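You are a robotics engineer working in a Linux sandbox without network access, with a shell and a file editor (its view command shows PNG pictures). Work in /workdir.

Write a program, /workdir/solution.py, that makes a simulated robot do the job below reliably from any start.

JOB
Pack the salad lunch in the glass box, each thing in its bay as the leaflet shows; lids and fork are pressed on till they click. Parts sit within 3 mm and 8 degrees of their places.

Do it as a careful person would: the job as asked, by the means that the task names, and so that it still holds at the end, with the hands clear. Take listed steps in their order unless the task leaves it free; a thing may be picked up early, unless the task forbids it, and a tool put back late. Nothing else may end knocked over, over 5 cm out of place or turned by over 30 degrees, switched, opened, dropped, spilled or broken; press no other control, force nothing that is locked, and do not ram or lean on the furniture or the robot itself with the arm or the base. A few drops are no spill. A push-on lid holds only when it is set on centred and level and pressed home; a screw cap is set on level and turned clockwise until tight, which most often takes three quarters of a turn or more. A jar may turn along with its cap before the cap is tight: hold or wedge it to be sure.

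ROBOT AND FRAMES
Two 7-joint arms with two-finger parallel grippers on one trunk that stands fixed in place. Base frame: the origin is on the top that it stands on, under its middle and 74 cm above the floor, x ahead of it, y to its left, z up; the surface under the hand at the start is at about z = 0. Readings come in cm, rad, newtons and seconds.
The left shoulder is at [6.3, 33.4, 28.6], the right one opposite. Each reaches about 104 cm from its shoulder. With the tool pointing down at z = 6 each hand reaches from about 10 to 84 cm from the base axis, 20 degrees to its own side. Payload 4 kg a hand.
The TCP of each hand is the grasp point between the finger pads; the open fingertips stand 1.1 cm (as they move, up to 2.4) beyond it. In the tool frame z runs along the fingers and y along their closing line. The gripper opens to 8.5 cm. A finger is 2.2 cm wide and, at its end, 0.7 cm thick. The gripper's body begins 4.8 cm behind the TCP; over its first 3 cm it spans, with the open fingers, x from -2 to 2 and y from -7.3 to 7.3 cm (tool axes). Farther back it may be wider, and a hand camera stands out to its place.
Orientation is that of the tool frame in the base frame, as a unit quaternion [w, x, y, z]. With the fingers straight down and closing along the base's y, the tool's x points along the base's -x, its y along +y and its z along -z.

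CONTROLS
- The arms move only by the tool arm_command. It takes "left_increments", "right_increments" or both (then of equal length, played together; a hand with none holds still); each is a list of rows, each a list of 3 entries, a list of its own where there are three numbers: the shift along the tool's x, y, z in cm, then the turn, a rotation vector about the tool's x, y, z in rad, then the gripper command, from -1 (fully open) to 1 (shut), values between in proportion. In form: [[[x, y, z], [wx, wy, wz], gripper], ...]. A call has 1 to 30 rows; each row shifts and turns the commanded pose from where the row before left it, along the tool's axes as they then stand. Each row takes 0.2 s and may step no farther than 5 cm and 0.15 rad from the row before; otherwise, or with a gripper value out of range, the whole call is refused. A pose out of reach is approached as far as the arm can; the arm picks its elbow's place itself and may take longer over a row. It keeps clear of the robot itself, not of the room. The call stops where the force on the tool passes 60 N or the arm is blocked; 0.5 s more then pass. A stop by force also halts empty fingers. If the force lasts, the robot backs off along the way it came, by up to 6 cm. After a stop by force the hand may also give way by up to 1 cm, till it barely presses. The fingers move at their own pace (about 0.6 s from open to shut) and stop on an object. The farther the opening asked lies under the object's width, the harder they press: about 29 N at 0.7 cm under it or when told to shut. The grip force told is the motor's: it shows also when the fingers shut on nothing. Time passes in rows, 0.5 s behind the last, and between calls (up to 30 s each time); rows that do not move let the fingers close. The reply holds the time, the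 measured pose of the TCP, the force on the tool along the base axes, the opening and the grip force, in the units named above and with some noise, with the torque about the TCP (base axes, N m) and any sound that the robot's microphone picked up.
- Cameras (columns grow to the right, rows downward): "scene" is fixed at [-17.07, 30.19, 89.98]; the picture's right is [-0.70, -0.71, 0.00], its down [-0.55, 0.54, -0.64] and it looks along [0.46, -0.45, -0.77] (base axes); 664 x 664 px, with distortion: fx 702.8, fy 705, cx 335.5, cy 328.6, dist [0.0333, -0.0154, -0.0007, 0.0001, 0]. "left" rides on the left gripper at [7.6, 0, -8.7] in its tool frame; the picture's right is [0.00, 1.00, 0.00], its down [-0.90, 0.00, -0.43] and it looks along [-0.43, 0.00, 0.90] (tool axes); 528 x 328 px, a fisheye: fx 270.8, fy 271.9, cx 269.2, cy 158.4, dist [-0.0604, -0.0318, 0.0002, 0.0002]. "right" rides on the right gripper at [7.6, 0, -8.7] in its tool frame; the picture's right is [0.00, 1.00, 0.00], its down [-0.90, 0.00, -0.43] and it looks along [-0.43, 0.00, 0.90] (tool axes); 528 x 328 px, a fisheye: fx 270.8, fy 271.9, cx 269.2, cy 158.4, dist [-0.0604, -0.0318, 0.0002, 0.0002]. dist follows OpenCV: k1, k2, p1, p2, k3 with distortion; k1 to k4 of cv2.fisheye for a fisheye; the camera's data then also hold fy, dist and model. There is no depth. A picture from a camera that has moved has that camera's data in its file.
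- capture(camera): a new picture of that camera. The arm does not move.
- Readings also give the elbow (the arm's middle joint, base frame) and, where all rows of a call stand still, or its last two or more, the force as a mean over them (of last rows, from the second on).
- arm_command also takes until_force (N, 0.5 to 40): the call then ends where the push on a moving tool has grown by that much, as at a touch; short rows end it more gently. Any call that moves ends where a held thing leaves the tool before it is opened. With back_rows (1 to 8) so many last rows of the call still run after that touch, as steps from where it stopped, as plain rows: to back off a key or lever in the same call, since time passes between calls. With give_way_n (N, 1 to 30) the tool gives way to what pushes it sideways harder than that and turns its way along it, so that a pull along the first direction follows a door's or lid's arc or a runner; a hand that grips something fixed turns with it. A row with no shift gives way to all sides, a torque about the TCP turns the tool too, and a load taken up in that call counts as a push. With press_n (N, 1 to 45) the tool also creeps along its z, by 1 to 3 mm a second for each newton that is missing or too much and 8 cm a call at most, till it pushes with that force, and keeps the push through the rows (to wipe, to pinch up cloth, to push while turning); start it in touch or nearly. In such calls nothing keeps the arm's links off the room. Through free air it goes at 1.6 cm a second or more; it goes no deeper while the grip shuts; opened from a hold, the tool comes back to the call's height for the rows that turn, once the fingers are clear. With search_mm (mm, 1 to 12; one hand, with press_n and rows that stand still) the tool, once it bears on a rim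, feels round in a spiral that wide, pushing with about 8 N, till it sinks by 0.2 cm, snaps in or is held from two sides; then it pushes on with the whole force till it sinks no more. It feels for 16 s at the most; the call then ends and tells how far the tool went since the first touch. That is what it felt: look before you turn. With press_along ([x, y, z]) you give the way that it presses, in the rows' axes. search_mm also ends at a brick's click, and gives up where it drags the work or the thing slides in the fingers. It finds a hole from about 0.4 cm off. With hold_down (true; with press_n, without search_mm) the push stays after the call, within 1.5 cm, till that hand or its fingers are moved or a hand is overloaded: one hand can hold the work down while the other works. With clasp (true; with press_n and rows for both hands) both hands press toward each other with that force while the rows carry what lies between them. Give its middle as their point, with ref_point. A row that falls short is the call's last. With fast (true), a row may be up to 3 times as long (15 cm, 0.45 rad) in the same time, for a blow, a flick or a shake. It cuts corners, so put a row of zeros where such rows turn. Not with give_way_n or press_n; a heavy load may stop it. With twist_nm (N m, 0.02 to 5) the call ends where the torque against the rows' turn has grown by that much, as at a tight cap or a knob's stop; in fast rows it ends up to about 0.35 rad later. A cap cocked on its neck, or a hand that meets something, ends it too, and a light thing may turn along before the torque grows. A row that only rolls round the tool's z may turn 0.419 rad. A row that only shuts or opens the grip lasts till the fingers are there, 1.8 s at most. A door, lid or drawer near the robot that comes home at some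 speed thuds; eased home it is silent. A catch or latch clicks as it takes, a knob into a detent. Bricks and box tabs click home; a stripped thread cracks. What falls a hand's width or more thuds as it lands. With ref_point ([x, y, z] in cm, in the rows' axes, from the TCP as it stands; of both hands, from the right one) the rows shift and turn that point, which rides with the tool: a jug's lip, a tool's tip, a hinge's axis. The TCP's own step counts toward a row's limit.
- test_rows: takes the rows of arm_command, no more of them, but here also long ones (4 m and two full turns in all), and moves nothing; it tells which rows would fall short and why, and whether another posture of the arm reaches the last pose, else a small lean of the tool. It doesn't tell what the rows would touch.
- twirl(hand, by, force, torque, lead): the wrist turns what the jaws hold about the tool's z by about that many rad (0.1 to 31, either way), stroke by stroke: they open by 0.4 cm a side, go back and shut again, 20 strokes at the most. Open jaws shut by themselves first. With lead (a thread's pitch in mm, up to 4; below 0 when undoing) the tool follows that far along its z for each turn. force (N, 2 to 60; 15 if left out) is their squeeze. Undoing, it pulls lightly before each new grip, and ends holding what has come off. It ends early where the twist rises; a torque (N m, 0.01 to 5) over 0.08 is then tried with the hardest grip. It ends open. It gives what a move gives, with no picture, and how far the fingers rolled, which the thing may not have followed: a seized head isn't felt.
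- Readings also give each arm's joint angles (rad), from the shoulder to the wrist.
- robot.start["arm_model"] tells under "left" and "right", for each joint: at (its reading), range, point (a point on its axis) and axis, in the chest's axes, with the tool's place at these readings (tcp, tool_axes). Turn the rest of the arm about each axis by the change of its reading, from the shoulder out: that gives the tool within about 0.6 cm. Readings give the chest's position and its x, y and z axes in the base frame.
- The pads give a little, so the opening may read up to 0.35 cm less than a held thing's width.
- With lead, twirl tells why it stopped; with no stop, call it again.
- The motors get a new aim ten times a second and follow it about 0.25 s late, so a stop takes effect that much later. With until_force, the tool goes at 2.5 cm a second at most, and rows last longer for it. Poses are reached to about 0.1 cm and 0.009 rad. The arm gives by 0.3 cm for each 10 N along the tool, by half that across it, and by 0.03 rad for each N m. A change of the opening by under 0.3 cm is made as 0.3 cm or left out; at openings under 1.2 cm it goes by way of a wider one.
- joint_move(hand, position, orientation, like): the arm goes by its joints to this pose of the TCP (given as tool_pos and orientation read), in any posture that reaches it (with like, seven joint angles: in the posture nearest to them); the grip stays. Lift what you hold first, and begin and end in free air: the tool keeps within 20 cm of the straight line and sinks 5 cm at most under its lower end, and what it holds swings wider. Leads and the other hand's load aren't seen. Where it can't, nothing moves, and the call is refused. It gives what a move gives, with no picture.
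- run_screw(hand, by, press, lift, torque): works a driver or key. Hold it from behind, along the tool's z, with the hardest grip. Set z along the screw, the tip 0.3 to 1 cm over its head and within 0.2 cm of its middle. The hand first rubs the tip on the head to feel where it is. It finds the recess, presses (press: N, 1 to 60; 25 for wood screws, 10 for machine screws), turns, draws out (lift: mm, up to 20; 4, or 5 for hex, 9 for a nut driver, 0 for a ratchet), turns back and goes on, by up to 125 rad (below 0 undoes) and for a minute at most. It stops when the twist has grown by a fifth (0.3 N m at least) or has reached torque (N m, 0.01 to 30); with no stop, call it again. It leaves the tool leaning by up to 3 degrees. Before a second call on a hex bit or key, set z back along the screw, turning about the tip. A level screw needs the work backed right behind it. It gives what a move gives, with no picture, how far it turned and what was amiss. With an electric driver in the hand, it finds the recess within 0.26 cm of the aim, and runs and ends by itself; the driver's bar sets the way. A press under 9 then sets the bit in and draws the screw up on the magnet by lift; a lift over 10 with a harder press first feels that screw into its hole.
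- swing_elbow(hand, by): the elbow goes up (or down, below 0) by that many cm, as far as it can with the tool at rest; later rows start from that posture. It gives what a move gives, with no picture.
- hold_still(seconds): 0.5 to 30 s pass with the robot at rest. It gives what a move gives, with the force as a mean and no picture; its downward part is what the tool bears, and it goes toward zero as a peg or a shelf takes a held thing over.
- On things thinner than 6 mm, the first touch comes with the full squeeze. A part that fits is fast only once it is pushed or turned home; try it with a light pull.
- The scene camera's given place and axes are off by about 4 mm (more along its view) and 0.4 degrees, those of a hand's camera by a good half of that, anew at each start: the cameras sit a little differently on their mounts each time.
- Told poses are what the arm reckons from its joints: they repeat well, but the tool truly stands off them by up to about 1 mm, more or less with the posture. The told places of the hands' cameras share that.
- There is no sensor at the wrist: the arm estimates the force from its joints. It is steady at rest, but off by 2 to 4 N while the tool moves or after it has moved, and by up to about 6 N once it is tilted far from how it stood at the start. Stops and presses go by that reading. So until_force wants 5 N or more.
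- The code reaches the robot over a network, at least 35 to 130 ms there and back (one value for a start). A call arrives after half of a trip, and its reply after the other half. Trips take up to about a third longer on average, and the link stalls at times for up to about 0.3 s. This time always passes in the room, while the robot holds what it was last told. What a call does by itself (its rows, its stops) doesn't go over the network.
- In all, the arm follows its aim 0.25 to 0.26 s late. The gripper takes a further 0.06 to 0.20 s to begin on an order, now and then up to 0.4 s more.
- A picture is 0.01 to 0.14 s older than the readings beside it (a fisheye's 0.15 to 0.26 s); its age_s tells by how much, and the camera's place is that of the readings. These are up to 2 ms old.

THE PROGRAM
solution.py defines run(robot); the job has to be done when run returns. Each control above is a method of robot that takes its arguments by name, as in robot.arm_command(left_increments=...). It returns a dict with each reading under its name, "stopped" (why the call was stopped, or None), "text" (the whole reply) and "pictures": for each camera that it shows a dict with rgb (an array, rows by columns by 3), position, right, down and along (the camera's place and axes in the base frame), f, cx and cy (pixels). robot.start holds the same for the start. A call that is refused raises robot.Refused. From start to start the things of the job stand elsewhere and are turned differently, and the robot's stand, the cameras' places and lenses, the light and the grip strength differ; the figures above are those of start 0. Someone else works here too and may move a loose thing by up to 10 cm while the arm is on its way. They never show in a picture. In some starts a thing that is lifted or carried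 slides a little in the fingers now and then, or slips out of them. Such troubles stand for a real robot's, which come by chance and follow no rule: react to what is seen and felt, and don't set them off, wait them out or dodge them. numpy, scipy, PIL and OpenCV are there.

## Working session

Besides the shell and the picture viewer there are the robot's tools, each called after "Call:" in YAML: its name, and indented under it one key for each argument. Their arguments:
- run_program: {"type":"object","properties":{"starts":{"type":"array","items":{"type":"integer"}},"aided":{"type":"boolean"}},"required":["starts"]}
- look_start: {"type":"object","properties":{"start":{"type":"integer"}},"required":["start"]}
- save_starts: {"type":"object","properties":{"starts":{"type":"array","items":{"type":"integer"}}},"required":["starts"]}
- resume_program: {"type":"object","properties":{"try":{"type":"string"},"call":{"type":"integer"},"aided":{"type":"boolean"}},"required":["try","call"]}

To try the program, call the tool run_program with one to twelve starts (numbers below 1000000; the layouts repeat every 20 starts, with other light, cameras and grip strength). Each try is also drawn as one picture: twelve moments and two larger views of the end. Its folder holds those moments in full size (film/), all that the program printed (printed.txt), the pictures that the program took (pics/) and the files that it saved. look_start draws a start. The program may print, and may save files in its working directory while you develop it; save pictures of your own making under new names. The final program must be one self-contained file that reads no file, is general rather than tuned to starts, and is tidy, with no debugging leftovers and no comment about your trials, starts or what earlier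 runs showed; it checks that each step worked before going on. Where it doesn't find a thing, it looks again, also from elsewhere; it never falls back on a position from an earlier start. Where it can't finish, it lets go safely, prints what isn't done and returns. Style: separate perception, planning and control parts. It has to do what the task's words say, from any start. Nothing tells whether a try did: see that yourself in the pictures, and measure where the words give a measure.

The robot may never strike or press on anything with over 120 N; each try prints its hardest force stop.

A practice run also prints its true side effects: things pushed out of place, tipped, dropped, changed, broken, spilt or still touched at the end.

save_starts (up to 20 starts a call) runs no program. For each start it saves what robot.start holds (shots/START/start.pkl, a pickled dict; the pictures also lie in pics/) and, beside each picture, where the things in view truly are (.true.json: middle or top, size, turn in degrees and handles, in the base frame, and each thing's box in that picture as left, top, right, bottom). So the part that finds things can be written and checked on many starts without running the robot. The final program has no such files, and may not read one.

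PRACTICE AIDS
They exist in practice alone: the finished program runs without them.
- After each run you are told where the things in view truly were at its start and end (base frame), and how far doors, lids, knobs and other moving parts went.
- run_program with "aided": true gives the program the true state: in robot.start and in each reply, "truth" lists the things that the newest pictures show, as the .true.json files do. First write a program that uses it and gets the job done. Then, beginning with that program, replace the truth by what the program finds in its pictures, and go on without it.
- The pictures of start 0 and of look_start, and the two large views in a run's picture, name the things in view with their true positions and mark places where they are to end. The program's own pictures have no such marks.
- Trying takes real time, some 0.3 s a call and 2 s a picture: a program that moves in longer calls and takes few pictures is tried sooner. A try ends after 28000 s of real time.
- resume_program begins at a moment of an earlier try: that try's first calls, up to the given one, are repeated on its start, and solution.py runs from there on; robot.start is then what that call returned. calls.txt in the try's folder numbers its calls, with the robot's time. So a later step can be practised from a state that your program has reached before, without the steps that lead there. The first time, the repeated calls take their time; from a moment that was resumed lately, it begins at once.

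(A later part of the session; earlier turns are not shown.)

```bash
cd /workdir/dev; cat parts/22_fit.py parts/23_search.py
```

```text
# =============================================================================================
# Perception: fitting a thing's outline to the edges in pictures
# =============================================================================================

PROFILE_STEP = 0.5
Edges = namedtuple("Edges", "points slopes offsets strengths")
Fit = namedtuple("Fit", "pose score count")
Cover = namedtuple("Cover", "solid material")
Rider = namedtuple("Rider", "kind place covers")


def outline(patch, pose, view):
    """Points round a patch as a view sees it, each with its pixel and the outward direction there."""
    camera, corners = view.pose, transform(pose, patch.corners)
    local = (corners - camera[:3, 3]) @ camera[:3, :3]
    turned_away = patch.facing and patch.facing * unit(camera[:3, 3] - corners[0]) @ pose[:3, 2] < 0.2
    if turned_away or local[:, 2].min() < 1:
        return None
    order = cv2.convexHull((local[:, :2] / local[:, 2:]).astype(np.float32), returnPoints=False)[:, 0]
    ring = corners[np.append(order, order[0])]
    lengths = np.linalg.norm(np.diff(view.project(ring), axis=0), axis=1)
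    shares = np.r_[0, np.cumsum(lengths ** 0.8)]
    count = int(np.clip(lengths.sum() / 3.5, 16, 100))
    at = np.interp((np.arange(count) + 0.5) / count * shares[-1], shares, np.arange(len(ring)))
    index = at.astype(int)
    along = ring[index + 1] - ring[index]
    points = ring[index] + (at - index)[:, None] * along
    pixels, *moved = view.project(points + 0.01 * np.vstack([np.zeros(3), np.eye(3)])[:, None])
    jacobian = (np.stack(moved, -1) - pixels[..., None]) / 0.01
    tangents = unit(np.einsum("nij,nj->ni", jacobian, unit(along)))
    normals = np.c_[tangents[:, 1], -tangents[:, 0]]
    return points, pixels, normals, np.einsum("ni,nij->nj", normals, jacobian)


def find_edges(patch, pose, view, covers, reach):
    """For the points in sight on a patch's outline, the best edge within so many pixels."""
    found = outline(patch, pose, view)
    if found is None:
        return None
    visible, eye = view.shows(found[0]), view.eye
    for cover in covers + view.covers:
        visible &= ~cover.solid.hides(eye, found[0], behind=cover.material == patch.material)
    if not visible.any():
        return None
    points, pixels, normals, slopes = (values[visible] for values in found)
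    steps = np.arange(-reach - 2, reach + 2.1, PROFILE_STEP)
    profiles = view.sample(view.layer(patch.material), pixels[:, None] + steps[:, None] * normals[:, None])
    change = np.linalg.norm(profiles[:, 5:-3, :3] - profiles[:, 3:-5, :3], axis=-1)
    contrast = change / (profiles[:, :, 0].mean(1, keepdims=True) + 10)
    inside, outside = profiles[:, :-8, 3], profiles[:, 8:, 3]
    if patch.material in ("pale", "glass"):
        gate = inside
    else:
        gate = ramp(np.maximum(inside, profiles[:, 2:-6, 3]) - outside, 0.08, 0.4)
    steps, rows = steps[4:-4], np.arange(len(points))
    peaks = (change[:, 1:-1] >= change[:, :-2]) & (change[:, 1:-1] >= change[:, 2:])
    strength = (ramp(contrast, 0.012, 0.05) * gate)[:, 1:-1] * peaks
    merit = strength * np.sqrt(contrast[:, 1:-1]) * np.exp(-0.7 * (steps[1:-1] / reach) ** 2)
    best = merit.argmax(1)
    before, peak, after = (change[rows, best + k] for k in range(3))
    fine = np.clip(0.5 * (before - after) / (before - 2 * peak + after - 1e-9), -1, 1)
    return Edges(points, slopes, steps[best + 1] + fine * PROFILE_STEP, strength[rows, best])


def edges_of(kind, pose, view, covers, reach):
    found = [find_edges(patch, pose, view, covers, reach) for patch in kind.patches_at(pose)]
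    return [edges for edges in found if edges is not None]


def sensitivity(edges, pivot):
    """How many pixels each edge point moves for a small shift and turn in the pivot's axes."""
    turning = np.cross(edges.points - pivot[:3, 3], edges.slopes)
    return np.hstack([edges.slopes @ pivot[:3, :3], turning @ pivot[:3, :3]])


def robust_step(matrix, offsets, strengths, so_far, spread, reach):
    """The step that best meets the edges, ignoring stray ones, while the sum keeps near the spread."""
    prior, step = np.diag((0.6 / np.asarray(spread)) ** 2), np.zeros(len(so_far))
    for scale in np.array([4.0, 2.0, 1.0, 1.0]) * max(0.5, reach / 5):
        weighted = matrix.T * (strengths / (1 + ((matrix @ step - offsets) / scale) ** 2))
        step = np.linalg.solve(weighted @ matrix + prior, weighted @ offsets - prior @ so_far)
    return step


def covers_near(covers, kind, pose, views):
    """The covers that lie near a line of sight to a thing."""
    middle, radius = transform(pose, kind.middle), np.linalg.norm(kind.size) / 2 + 4
    sight = np.vstack([middle + np.arange(-9, 40, 3)[:, None] * unit(view.eye - middle) for view in views])
    return [cover for cover in covers if cover.solid.distance(sight).min() < radius]


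def fit(kind, pose, views, covers, spread, reaches=(7, 5, 3, 2, 2), riders=()):
    """Move a thing, and the riders that are fast to it, onto their edges.

    The spread tells how far it may go and turn, along its length, across it and upward.
    """
    pivot = frame(transform(pose, kind.middle), about_z(yaw_of(pose)))
    relative, total = inverse(pivot) @ pose, np.zeros(6)
    parts = [Rider(kind, np.eye(4), covers), *riders]
    for reach in reaches:
        found = [edges for view in views for part in parts
                 for edges in edges_of(part.kind, pose @ part.place, view, part.covers, reach)]
        if not found:
            return Fit(pose, 0.0, 0)
        edges = Edges(*map(np.concatenate, zip(*found)))
        matrix = sensitivity(edges, frame(transform(pivot, total[:3]), pivot[:3, :3]))
        step = robust_step(matrix, edges.offsets, edges.strengths, total, spread, reach)
        total += step
        pose = nudged(pivot, total) @ relative
    met = edges.strengths * np.exp(-((matrix @ step - edges.offsets) / 1.1) ** 2)
    return Fit(pose, float(met.sum() / (len(met) + 12)), len(met))


def calibrate(camera, box_pose, views, covers):
    """Find how a camera sits on its mount from views all round the box. Returns the box's fit."""
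    pivot, total = box_pose, np.zeros(12)
    spread = np.r_[2, 2, 1e-3, 1e-4, 1e-4, 0.1, [0.25] * 3, [0.004] * 3]
    for reach in (9, 7, 5, 3, 2, 2):
        box_pose, camera.offset = nudged(pivot, total[:6]), total[6:].copy()
        found = [(edges, view) for view in views for edges in edges_of(BOX, box_pose, view, covers, reach)]
        matrix = np.vstack([np.hstack([sensitivity(edges, box_pose), -sensitivity(edges, view.pose)])
                            for edges, view in found])
        edges = Edges(*map(np.concatenate, zip(*(edges for edges, _ in found))))
        total += robust_step(matrix, edges.offsets, edges.strengths, total, spread, reach)
    camera.offset = total[6:].copy()
    return fit(BOX, nudged(pivot, total[:6]), views, covers, spread[:6], (2,))


# =============================================================================================
# Perception: finding things
# =============================================================================================

CELL = 0.5
CELLS = np.stack(np.meshgrid(np.arange(-8, 62, CELL), np.arange(-66, 66, CELL), 0.0, indexing="ij"), -1)[:, :, 0]
IN_REACH = (np.linalg.norm(CELLS, axis=-1) < 72) & (abs(CELLS[..., 1]) < 58) & (CELLS[..., 0] > -5)
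POT_DISC = cv2.getStructuringElement(cv2.MORPH_ELLIPSE, (13, 13))
GOOD_FIT, FAIR_FIT, POOR_FIT, WELL_SEEN = 0.42, 0.33, 0.25, 30
STILL = np.array([0.15, 0.15, 1e-3, 1e-4, 1e-4, 0.015])
RESTING = np.array([3, 3, 1e-3, 1e-4, 1e-4, 0.5])
FALLEN = np.array([3, 3, 0.05, 1e-4, 1e-4, 0.5])
LOOSE = np.array([3, 3, 1.0, 0.35, 0.35, 0.5])


def marks_on_cells(view, material, cells):
    """How much each cell looks like a material. Pale things are small, bright or creamy spots."""
    layer = view.sample(view.layer(material), view.project(cells))
    if material != "pale":
        return layer[..., 3]
    brightness = np.log(layer[..., 0])
    creaminess = cv2.GaussianBlur(layer[..., 2] / layer[..., 0], (0, 0), 1)
    brighter, creamier = (cv2.morphologyEx(each, cv2.MORPH_TOPHAT, POT_DISC) for each in (brightness, creaminess))
    return layer[..., 3] * np.maximum(ramp(brighter, 0.05, 0.2), ramp(creamier, 0.03, 0.1))


def evidence(material, height, views, covers):
    """Per cell of the table: how much it looks like the material, and how well it has been seen."""
    cells, total, weight = CELLS + UP * height, np.zeros(CELLS.shape[:2]), np.zeros(CELLS.shape[:2])
    for view in views:
        steepness = unit(view.eye - cells)[..., 2]
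        seen = view.shows(cells) & (steepness > 0.55)
        for cover in covers + view.covers:
            seen[seen] = ~cover.solid.hides(view.eye, cells[seen], behind=True)
        weight += seen * steepness ** 6
        total += seen * steepness ** 6 * marks_on_cells(view, material, cells)
    return total / (weight + 1e-6), np.minimum(weight / 0.1, 1)


def stencil(marks, yaw):
    """A thing's marks as seen from above, and the band round them, both on cells."""
    radius = int(max(abs(mark[:, :2]).max() for mark in marks) * 1.45 / CELL) + 7
    inside = np.zeros((2 * radius + 1,) * 2, np.uint8)
    for mark in marks:
        cells = (mark @ about_z(yaw).T)[:, 1::-1] / CELL + radius
        cv2.fillConvexPoly(inside, cv2.convexHull(np.rint(cells * 16).astype(np.int32)), 1, shift=4)
    distance = cv2.distanceTransform(1 - inside, cv2.DIST_L2, 5) * CELL
    band = (distance > 1.2) & (distance < 2.6)
    return inside / inside.sum(), band / band.sum()


def candidates(kind, views, covers, count, lying=False):
    """The places (x, y, yaw) at which the views look most like a thing of this kind."""
    marks = [patch.corners for patch in kind.patches if patch.material == kind.material]
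    material, height = kind.material, np.vstack(marks)[:, 2].mean() + (0 if kind in FIXTURES else 0.6)
    if lying:
        material, corners, _ = kind.fallen_patches[0]
        marks = [transform(kind.resting(0, 0, 0.6, kind.falls[0]), corners)]
        height = max(marks[0][:, 2].mean(), 1.5)
    likeness, seen = evidence(material, height, views, covers)
    yaws = np.arange(0, kind.period, min(1.0 / kind.size[0], 0.3)) if kind.period else [0.0]
    if kind is LEAFLET:
        yaws = [yaw for yaw in yaws if math.sin(yaw) < -0.8]
    scores = np.array([cv2.filter2D(seen * (likeness - 0.2), -1, inside) - 1.2 * cv2.filter2D(seen * likeness, -1, band)
                       for inside, band in (stencil(marks, yaw) for yaw in yaws)])
    best, found = scores.max(0) * IN_REACH, []
    while len(found) < count and best.max() > 0.02:
        cell = np.unravel_index(best.argmax(), best.shape)
        found.append((*CELLS[cell][:2], yaws[scores[:, cell[0], cell[1]].argmax()]))
        best[np.linalg.norm(CELLS - CELLS[cell], axis=-1) < 3] = 0
    return found


def best_views(views, point, count):
    """The nearest and steepest of the views that show a point."""
    showing = [view for view in views if view.shows(point)]
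    return sorted(showing, key=lambda view: np.linalg.norm(view.eye - point) / unit(view.eye - point)[2] ** 2)[:count]


def unexplained(view, material, covers):
    """Per pixel: 1 where it shows the material, -1 where not, and 0 where something known is."""
    free = view.clear.copy()
    for cover in covers:
        corners = cover.solid.corners()
        if ((corners - view.eye) @ view.pose[:3, 2]).min() > 1:
            cv2.fillConvexPoly(free, cv2.convexHull(np.rint(view.project(corners)).astype(np.int32)), 0)
    return cv2.GaussianBlur((2 * view.layer(material)[..., 3] - 1) * free, (0, 0), 1.5)


def tumbled_poses(kind, x, y, floor, views, covers, count=6):
    """Poses, at any slant, in which a flat thing fills a patch of its colour. Found by hill climbing."""
    across = 1 + int(kind.size[2] > kind.size[1])
    spans, rng = np.eye(3)[[0, across]] * kind.size / 2, np.random.default_rng(0)
    grid = np.array(list(itertools.product(np.linspace(-1, 1, 7), (-1, 0, 1))))
    rim = np.array([(a, b) for a in np.linspace(-0.9, 0.9, 5) for b in (-1, 1)]
                   + [(a, b) for a in (-1, 1) for b in (-0.7, 0, 0.7)])
    halves = kind.size[[0, across]] / 2
    points = np.vstack([grid * (1 - 0.35 / halves), rim * (1 + (abs(rim) == 1) * 0.7 / halves)]) @ spans
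    weights = np.r_[np.full(len(grid), 1 / len(grid)), np.full(len(rim), -0.7 / len(rim))]
    maps = [unexplained(view, kind.material, covers) for view in views]

    def merits(places, turns):
        placed = places[:, None] + points @ turns.as_matrix().transpose(0, 2, 1)
        sunk = np.maximum(floor - 0.2 - placed[:, :len(grid), 2].min(1), 0)
        fills = [view.sample(each, view.project(placed)) @ weights for view, each in zip(views, maps)]
        return np.mean(fills, 0) - sunk

    number, kept, brood = 4000, 48, 16
    places = (x, y, floor) + rng.uniform((-3, -3, 0), (3, 3, 2 + kind.size[0] / 4), (number, 3))
    rolls = rng.uniform(-math.pi / 2, math.pi / 2, number) if across == 2 else rng.normal(0, 0.25, number)
    turns = Rotation.from_euler("xyz", np.c_[rolls, rng.normal(0, 0.25, number), rng.uniform(0, math.pi, number)])
    best = np.argsort(-merits(places, turns))[:kept]
    for stride in np.geomspace(0.9, 0.15, 12):
        steps = rng.normal(0, stride, (kept * brood, 6)) * (np.arange(kept * brood) % brood > 0)[:, None]
        best = np.repeat(best, brood)
        places = places[best] + steps[:, :3]
        turns = turns[best] * Rotation.from_rotvec(steps[:, 3:] / (3, halves[0], halves[0]))
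        scores = merits(places, turns)
        best = np.arange(kept) * brood + scores.reshape(kept, brood).argmax(1)
    return [frame(places[index], turns[index].as_matrix()) @ frame(-kind.middle)
            for index in best[np.argsort(-scores[best])][:count]]


def shows_yolk(pose, views):
    """Whether there is yolk where an egg in this pose would have it."""
    spot = transform(pose, oval_outline(1.6, 1.6, 2.3, -0.2))
    return max(view.sample(view.layer("yolk"), view.project(spot)[None])[..., 3].mean() for view in views) > 0.3


def settle(kind, x, y, yaw, supports, views, covers):
    """The best fit near a place, out of all the ways in which the thing may lie there."""
    views = best_views(views, np.array([x, y, 2.0]), 4)
    if not views:
        return Fit(level(x, y, 0, yaw), 0.0, 0)
    covers = covers_near(covers, kind, level(x, y, 0), views)

    def best(starts, spread):
        spread = spread * (1, 1, 1, 0.02 if kind is FORK else 1, 1, 1)
        for keep in (3, 1):
            fits = sorted((fit(kind, pose, views, covers, spread) for pose in starts), key=lambda found: -found.score)
            starts = [found.pose for found in fits[:keep]]
        return fits[0]

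    flat = best([kind.resting(x, y, z, about_z(yaw + turn)) for z in supports for turn in kind.turns], RESTING)
    if kind in FIXTURES:
        return flat
    options, floor, large = [(flat, 0.0)], min(supports), kind.size[0] > 8
    if flat.score < 0.85:
        if large:
            starts = tumbled_poses(kind, x, y, floor, views, covers) if flat.score < 0.65 else []
        else:
            leans = [rotation((0.35, 0.7)[way % 2] * about_z(way * 36 * DEG)[:, 0]) for way in range(10)]
            starts = [kind.resting(x, y, floor, lean @ about_z(yaw + turn))
                      for lean in leans for turn in kind.turns[:4]]
        tilted = best([flat.pose, *starts], LOOSE)
        tilted = best([tilted.pose @ level(0, 0, 0, turn) for turn in kind.turns], LOOSE)
        marked = len(supports) > 1 and tilt_of(tilted.pose) * kind.size[0] > 0.65
        options.append((tilted, -0.04 if marked or has_fallen(tilted.pose) else -0.15))
        if large:
            (x, y, _), yaw = transform(tilted.pose, kind.middle), yaw_of(tilted.pose)
    if flat.score < 0.7 and kind.falls:
        starts = [kind.resting(x, y, z, about_z(yaw + turn * DEG) @ fall) for fall in kind.falls
                  for z in supports for turn in range(0, 1 if large else 360, 30)]
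        fallen = best(starts, FALLEN)
        options.append((fallen, 0.0 if large else -0.05))
        if not large and fallen.score > POOR_FIT:
            options.append((best([fallen.pose], LOOSE), -0.2))

    def merit(option):
        found, bonus = option
        sunk = transform(found.pose, kind.hull)[:, 2].min() < floor - 0.35
        wrong_face = kind is EGG and found.pose[2, 2] * (1 if shows_yolk(flat.pose, views) else -1) < -0.5
        return found.score + (-0.3 if sunk else bonus) - wrong_face

    return max(options, key=merit)[0]


def refit(kind, pose, views, covers, spread, reaches, riders=()):
    """A fit near a pose that is well known. The ends of a divider show too little to move it by."""
    return fit(kind, pose, views, covers, np.r_[0.01, spread[1:]] if kind in DIVIDERS else spread, reaches, riders)


def end_to_end(kind, found, views, covers):
    """The sides of a slender thing hardly tell where it ends, so it is tried at steps along them."""
    if kind.size[0] < 6 * kind.size[1]:
        return found
    starts = [found.pose @ level(shift, 0, 0) for shift in (-1.8, -0.9, 0.9, 1.8)]
    others = [fit(kind, pose, views, covers, RESTING * (1, 1, 1, 1, 1, 0.1)) for pose in starts]
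    return max([found] + others, key=lambda each: each.score)


def taper(pose, view):
    """By how much the radius of a lying pot grows with each cm along its axis, going by its sides."""
    middle, axis = transform(pose, BACON.middle), pose[:3, 2]
    across = unit(np.cross(axis, view.eye - middle))
    along, slopes = np.linspace(-1.3, 1.3, 27), np.linspace(-0.2, 0.2, 21)
    radii = np.arange(1.65, 2.45, 0.035)[:, None] + slopes[:, None, None] * along
    found = []
    for side in (-1, 1):
        pixels = view.project(middle + along[:, None] * axis + side * radii[..., None] * across)
        lines = np.array([view.sample(view.layer("glass"), each).mean(1)[:, :3] for each in pixels])
        found.append(slopes[((lines[:, 2:] - lines[:, :-2]) ** 2).sum((1, 2)).argmax()])
    return np.mean(found)


def mottle(view, points):
    """How much the brightness varies along rows of points, as a share of itself."""
    brightness = view.sample(view.layer("glass"), view.project(points))[..., 0]
    return float(np.median(brightness.std(1) / brightness.mean(1)))


def rib_at_bottom(pose, views):
    """The long divider's rib starts at its top edge and stops short of the other one."""
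    votes = []
    for view in views:
        facing = unit(view.eye - transform(pose, LONG_DIVIDER.middle)) @ pose[:3, 1]
        rows = np.array([[(x, math.copysign(0.3, facing), z) for x in np.linspace(-1, 1, 25)] for z in (0.5, 0.7, 0.9)])
        bottom, top = (mottle(view, transform(pose, rows + UP * rise)) for rise in (0, 3.4))
        votes.append(facing ** 2 * (bottom - top))
    return sum(votes) > 0


def hollow_on_top(pose, views):
    """The top of a pot lid is plain; its underside shows a rim."""
    spokes = np.stack([oval_outline(width, width, 1.1, steps=24) for width in np.linspace(2.6, 4.3, 12)], 1)
    return np.mean([mottle(view, transform(pose, spokes)) for view in views]) > 0.06


def leaf_patterns(pose, views):
    """The fine pattern on the upper cut face of the lettuce, set square, as each of the views shows it."""
    x, y = np.meshgrid(np.arange(-2.4, 2.41, 0.08), np.arange(-2.1, 2.11, 0.08))
    points = transform(pose, np.stack([x, y, np.full_like(x, 3.8)], -1))
    faces = [np.log(view.sample(view.smooth[..., 1], view.project(points)) + 10) for view in views]
    return [face - cv2.GaussianBlur(face, (0, 0), 4) for face in faces]


def mirrored(patterns, known):
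    """Whether patterns are more like the mirror images of the known ones than like these themselves."""
    def likeness(step):
        return np.mean([cv2.matchTemplate(pattern, other[5:-5, 5:-5][:, ::step].copy(), cv2.TM_CCOEFF_NORMED).max()
                        for pattern in patterns for other in known])
    return likeness(-1) > likeness(1) + 0.1


def lettuce_way_round(pose, views, top):
    """The lettuce's core is paler than its rim, and its lower cut face mirrors the known top."""
    if abs(pose[2, 2]) < 0.8:
        return pose
    if pose[2, 2] < 0:
        pose = LETTUCE.turned(pose, about_y(math.pi))
    rim, core = (transform(pose, oval_outline(2.6, 0.8, 3.8, steps=12) + (0, y, 0)) for y in (1.2, -1.0))
    if sum(view.hue_at(rim) - view.hue_at(core) for view in views) < 0:
        pose = pose @ level(0, 0, 0, math.pi)
    return LETTUCE.turned(pose, about_y(math.pi)) if top and mirrored(leaf_patterns(pose, views), top) else pose


def right_way_round(kind, pose, views, lettuce_top):
    """Settle what the outline leaves open about how a thing lies."""
    views = [view for view in views if view.shows(transform(pose, kind.middle))]
    flipped = kind.turned(pose, about_x(math.pi))
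    if kind is LETTUCE:
        return lettuce_way_round(pose, views, lettuce_top)
    if kind in POTS and has_fallen(pose) and sum(np.clip(taper(pose, view), -0.06, 0.06) for view in views) < 0:
        middle = transform(pose, kind.middle)
        return fit(kind, frame(middle) @ level(0, 0, 0, math.pi) @ frame(-middle) @ pose, views, [], FALLEN).pose
    if kind is SHORT_DIVIDER and pose[2, 2] < 0:
        return flipped
    if kind is LONG_DIVIDER and tilt_of(pose) > 8 * DEG and rib_at_bottom(pose, views):
        return flipped
    if kind is POT_LID and hollow_on_top(pose, views):
        return flipped
    return pose


def share_in_sight(kind, pose, views, covers):
    """How much of a thing's outline is not hidden behind others."""
    views = best_views(views, transform(pose, kind.middle), 4)
    seen, whole = (fit(kind, pose, views, each, STILL, (2,)).count for each in (covers, []))
    return seen / max(whole, 1)


def centred(kind, held, planned):
    """How a thing sits in the tool frame once the pads have squared it up between them."""
    middle = transform(held, kind.middle)
    pitch = rotation_vector(held[:3, :3] @ planned[:3, :3].T)[1]
    axes = about_y(pitch) @ planned[:3, :3]
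    return frame(middle * (1, 0, 1) - axes @ kind.middle, axes)
```

```bash
cd /workdir/dev; cat parts/25_world.py parts/60_hand.py
```

```text
class Thing:
    """A thing on the table, with its pose as last seen (None while it is not found)."""

    def __init__(self, kind):
        self.kind, self.pose, self.origin = kind, None, None
        self.handled = self.dropped = self.packed = self.clicked = False
        self.presses, self.misses, self.mistakes = 0, 0, []

    @property
    def middle(self):
        return transform(self.pose, self.kind.middle)

    def outside(self, x, y):
        """How far a point of the table lies outside of the thing's outline."""
        return (abs(transform(inverse(self.pose), (x, y, 0))[:2]) - self.kind.size[:2] / 2).max()

    def solids(self):
        return [solid.placed(self.pose) for solid in self.kind.solids]

    def covers(self):
        if self.kind is BOX:
            return [Cover(block(2.4, 10.4, 0, 0.15, x=x).placed(self.pose), "green") for x in (-7.6, 7.6)]
        return [] if self.kind in BOARDS else [Cover(solid, self.kind.material) for solid in self.solids()]


class World:
    """What is known about the things on the table. They are listed in the order of their search."""

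    def __init__(self):
        kinds = [LEAFLET, BOX_LID, BOX, *BOARDS[::-1], LONG_DIVIDER, SHORT_DIVIDER, SHORT_DIVIDER,
                 POT_LID, POT_LID, LETTUCE, FORK, BACON, EGG, DRESSING]
        self.things = [Thing(kind) for kind in kinds]
        self.box, self.rails, self.lettuce_top = self.one(BOX), [], []

    def one(self, kind):
        return next(thing for thing in self.things if thing.kind is kind)

    def known(self, *without):
        return [thing for thing in self.things if thing.pose is not None and thing not in without]

    def boards(self):
        return [thing for thing in self.known() if thing.kind in BOARDS]

    def in_box(self, thing):
        return self.box.outside(*thing.middle[:2]) < 0

    def covers(self, without=None):
        robot = MAST + [block(13, 13, 0, 36, 6, *SHOULDERS[side][:2]) for side in SIDES]
        return ([Cover(solid, None) for solid in robot]
                + [cover for thing in self.known(without) for cover in thing.covers()])

    def solids(self, *without):
        """All that stands up from the table and the boards."""
        return [solid for thing in self.known(*without) if thing.kind not in BOARDS
                for solid in thing.solids()] + self.rails

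    def floors(self):
        """The table and the boards; these are taken a little larger than they are."""
        return TABLE + [block(*(board.kind.size[:2] + 0.5), 0, BOARD_TOP, 1.2).placed(board.pose)
                        for board in self.boards()]

    def floor_at(self, x, y):
        return BOARD_TOP if any(board.outside(x, y) < 0 for board in self.boards()) else 0.0

    def supports(self, kind, x, y):
        """The heights on which a thing at this place may rest."""
        if kind in FIXTURES:
            return [0.0]
        if self.box.pose is not None and self.box.outside(x, y) < 0:
            return HEIGHTS_IN_BOX[kind]
        boards = [board.outside(x, y) for board in self.boards()]
        nearest, margin = min(boards) if len(boards) == len(BOARDS) else 0.0, kind.size[0] / 2 + 1
        return [0.0] * int(nearest > -margin) + [BOARD_TOP] * int(nearest < margin)

    def put(self, thing, pose):
        """Note a thing's pose. The box keeps the ends that it was given, and takes its contents along."""
        if thing is self.box and thing.pose is not None:
            if pose[:3, 0] @ thing.pose[:3, 0] < 0:
                pose = pose @ level(0, 0, 0, math.pi)
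            for packed in (other for other in self.known() if other.packed):
                packed.pose = pose @ inverse(thing.pose) @ packed.pose
        thing.pose = pose

    def search(self, thing, views, count=5):
        """Find a thing anywhere in the views, but not where it was mistaken before.

        One that has been dropped may lie on top of others.
        """
        kind, covers, best, best_merit = thing.kind, self.covers(thing), None, 0.0
        if thing is self.box:
            covers = [cover for other in self.known(thing) if not other.packed for cover in other.covers()]
        if kind in BOARDS:
            covers += [Cover(other.solids()[0], "board") for other in self.boards() if other is not thing]
        places = candidates(kind, views, covers, count + len(thing.mistakes))
        if thing.dropped:
            alike = [cover for cover in covers if cover.material in (None, kind.material)]
            places = candidates(kind, views, alike, 3, lying=kind in DIVIDERS) + places
            places += candidates(kind, views, covers, 8, lying=True) if kind is EGG else []
        for x, y, yaw in places:
            if any(math.dist((x, y), mistake[:2]) < 2 for mistake in thing.mistakes):
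                continue
            found = settle(kind, x, y, yaw, self.supports(kind, x, y), views, covers)
            found = end_to_end(kind, found, best_views(views, transform(found.pose, kind.middle), 4), covers)
            merit = found.score * min(share_in_sight(kind, found.pose, views, covers) + 0.15, 1)
            if found.score > GOOD_FIT and merit > best_merit:
                best, best_merit = found, merit
            if best_merit > 0.65:
                break
        if best:
            self.put(thing, best.pose)
        return best is not None

    def measure(self, thing, views):
        """Measure a thing near its last place. Every view has to agree with the result.

        A thing that the hand has just set down or pressed home is most likely as it was left, all the
        more so where other green things hide much of its outline.
        """
        kind, covers, (x, y, _) = thing.kind, self.covers(thing), thing.middle
        found = settle(kind, x, y, yaw_of(thing.pose), self.supports(kind, x, y), views, covers)
        found, enough = end_to_end(kind, found, views, covers), GOOD_FIT
        if thing.handled or thing.clicked:
            as_left = refit(kind, thing.pose, views, covers, RESTING, (5, 3, 2, 2))
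            trust = 1.0 if thing.clicked else 0.25 if kind.material == "green" else 0.1
            if as_left.score > max(found.score - trust, FAIR_FIT):
                found, enough = as_left, FAIR_FIT
        checks = [fit(kind, found.pose, [view], covers, STILL, (2,)) for view in views]
        if found.score < enough or any(each.count > WELL_SEEN and each.score < enough / 2 for each in checks):
            return False
        self.put(thing, right_way_round(kind, found.pose, views, self.lettuce_top))
        if kind is LETTUCE and not self.lettuce_top and thing.pose[2, 2] > 0.8:
            self.lettuce_top = leaf_patterns(thing.pose, views)
        return True

    def follow(self, thing, views):
        """Correct a thing's pose a little if the views show it well. False if it has gone.

        The dividers that sit in the box show where it is when its strips are covered. All places
        depend on the box, so it is only corrected by views from above.
        """
        least = 0.68 if thing is self.box else 0.0
        views = [view for view in best_views(views, thing.middle, 3)
                 if math.dist(view.eye, thing.middle) < 38 and unit(view.eye - thing.middle)[2] > least]
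        if not views:
            return True
        covers = covers_near(self.covers(thing), thing.kind, thing.pose, views)
        riders = [Rider(other.kind, inverse(thing.pose) @ other.pose, self.covers(other)) for other in self.known()
                  if thing is self.box and other.packed and other.kind in DIVIDERS]
        found = refit(thing.kind, thing.pose, views, covers, STILL * (2, 2, 1, 1, 1, 2), (5, 3, 2), riders)
        if found.count >= WELL_SEEN and found.score < GOOD_FIT:
            farther = refit(thing.kind, thing.pose, views, covers, RESTING, (12, 9, 6, 4, 3, 2), riders)
            found = farther if farther.score > found.score + 0.1 else found
        if found.count >= WELL_SEEN and found.score > GOOD_FIT:
            self.put(thing, found.pose)
        return found.count < WELL_SEEN or found.score > (POOR_FIT / 2 if thing is self.box else POOR_FIT)


# =============================================================================================
# Control
# =============================================================================================

TOUCH = 6.0
GENTLE_PINCH, EDGE_PINCH = 0.27, 0.55


class Trouble(Exception):
    """A step did not go as planned; the hand stands still and may try something else."""


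class NoWay(Trouble):
    """An arm cannot get to where it was to go."""


class Hand:
    """One arm with its gripper and camera. It keeps track of the pose that it was last told."""

    def __init__(self, robot, side):
        self.robot, self.side, self.clicks, self.balks = robot, side, 0, 0
        self.read(robot.start)
        self.aim, self.grip = self.pose, -1.0
        self.camera, self.trail = Camera(), deque(maxlen=16)
        self.thing = self.held = self.width = self.least_squeeze = None

    def read(self, reply):
        w, x, y, z = reply[f"{self.side}_orientation"]
        self.pose = frame(reply[f"{self.side}_tool_pos"], Rotation.from_quat([x, y, z, w]).as_matrix())
        self.joints = np.array(reply[f"{self.side}_joint angles"])
        self.opening = reply[f"{self.side}_opening"]
        self.squeeze = reply[f"{self.side}_gripper_force"]
        self.clicks += any(line.startswith("heard") and ("snap" in line or "click" in line)
                           for line in reply["text"].splitlines())
        return reply

    def call(self, control, **arguments):
        try:
            return self.read(control(**arguments))
        except self.robot.Refused as refusal:
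            raise NoWay(f"a move was refused: {refusal}") from refusal

    def points(self):
        """Points on the fingers and on what they hold, in the tool frame."""
        load = [] if self.thing is None else [solid.placed(self.held).corners() for solid in self.thing.kind.solids]
        return np.vstack([finger_points(self.opening)[::3], *load])

    def bulk(self):
        """The arm, its fingers and their load, as obstacles for the other arm."""
        load = [] if self.thing is None else [solid.placed(self.pose @ self.held) for solid in self.thing.kind.solids]
        return arm_solids(self.side, self.joints) + [block(3, self.opening + 3, -5, 2.3).placed(self.pose)] + load

    def look(self):
        """A picture from the hand's camera, once the arm has come to rest."""
        self.call(self.robot.hold_still, seconds=0.5)
        picture = self.robot.capture(camera=self.side)["pictures"][self.side]
        arm = [Cover(solid, None) for solid in arm_solids(self.side, self.joints)[:4]]
        return View(picture, self.camera, self.pose, self.opening, arm)

    def play(self, rows, **options):
        return self.call(self.robot.arm_command, **{f"{self.side}_increments": rows}, **options)

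    def still_rows(self, count):
        return [[[0, 0, 0], [0, 0, 0], self.grip]] * count

    def jump(self, stop, halvings=3):
        """Go to a stop by the joints; in smaller parts if the robot finds no way in one."""
        x, y, z, w = Rotation.from_matrix(stop.tool[:3, :3]).as_quat()
        try:
            reply = self.call(self.robot.joint_move, hand=self.side, position=stop.tool[:3, 3].tolist(),
                              orientation=[w, x, y, z], like=stop.posture.joints.tolist())
        except NoWay:
            if not halvings:
                raise
            self.jump(Stop(*posture_at(self.side, (self.joints + stop.posture.joints) / 2)), halvings - 1)
            self.jump(stop, halvings - 1)
            return
        self.aim = self.pose if reply["stopped"] else stop.tool
        self.trail.append(self.joints)
        if reply["stopped"]:
            raise Trouble(f"the arm stopped: {reply['stopped']}")

    def slide(self, target, step=2.0, until_force=None):
        """Go straight to a pose. Returns False if a touch ended the move before."""
        shift, turn = target[:3, 3] - self.aim[:3, 3], difference(self.aim, target)[3:]
        count = max(math.ceil(np.linalg.norm(shift) / step), math.ceil(np.linalg.norm(turn) / 0.12), 1)
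        count = min(count, 30)
        rows = [[(shift @ self.aim[:3, :3] @ rotation(turn * row / count) / count).tolist(),
                 (turn / count).tolist(), self.grip] for row in range(count)]
        reply = self.play(rows, **({"until_force": until_force} if until_force else {}))
        short, astray = "out of reach" in reply["text"], math.dist(self.pose[:3, 3], target[:3, 3]) > 0.5
        self.aim = self.pose if short or astray or reply["stopped"] else target
        if short:
            raise Trouble("the arm fell short of its aim")
        if reply["stopped"] and not (until_force and "as much as was asked" in reply["text"]):
            raise Trouble(f"the arm stopped: {reply['stopped']}")
        return not reply["stopped"]

    def feel(self, target, step, slack=0.25):
        """Go toward a pose till something is in the way. Returns whether it came within the slack.

        An early touch may be no more than the friction in the arm, so it is tried a second time.
        """
        return any(self.slide(target, step, TOUCH) or math.dist(self.pose[:3, 3], target[:3, 3]) < slack
                   for _ in range(2))

    def set_opening(self, width):
        self.grip = float(np.clip(1 - 2 * width / FULLY_OPEN, -1, 1))
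        if self.play(self.still_rows(2))["stopped"]:
            self.aim = self.pose

    def touch_down(self):
        """Feel for the surface just under the fingertips."""
        self.slide(shifted(self.aim, -0.7 * UP), 0.1, TOUCH)

    def close_on(self, thing, grasp):
        """Shut the fingers on a thing, as hard as it bears. Returns whether they hold it."""
        soft, edgewise = thing.kind in SOFT, thing.kind in DIVIDERS and grasp.width > 2
        self.width, self.least_squeeze = grasp.width, 1.0 if soft else 5.0
        self.set_opening(self.width - GENTLE_PINCH if soft else self.width - EDGE_PINCH if edgewise else 0)
        if soft and self.squeeze < 2.5 and self.opening > self.width - 0.4:
            self.set_opening(self.width - GENTLE_PINCH - 0.15)
        if self.holds():
            self.thing, self.held = thing, centred(thing.kind, inverse(self.pose) @ thing.pose, inverse(grasp.tool))
        return self.holds()

    def holds(self):
        return self.squeeze > self.least_squeeze and abs(self.opening - self.width) < min(0.5, 0.6 * self.width)

    def press_down(self, forces, travel):
        """Press harder and harder till something clicks, but sink no farther than the travel."""
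        clicks, start = self.clicks, self.pose[2, 3]
        for force in forces:
            self.play(self.still_rows(3), press_n=force, press_along=(-UP @ self.pose[:3, :3]).tolist())
            self.aim = self.pose
            if self.clicks > clicks or start - self.pose[2, 3] > travel:
                break
```

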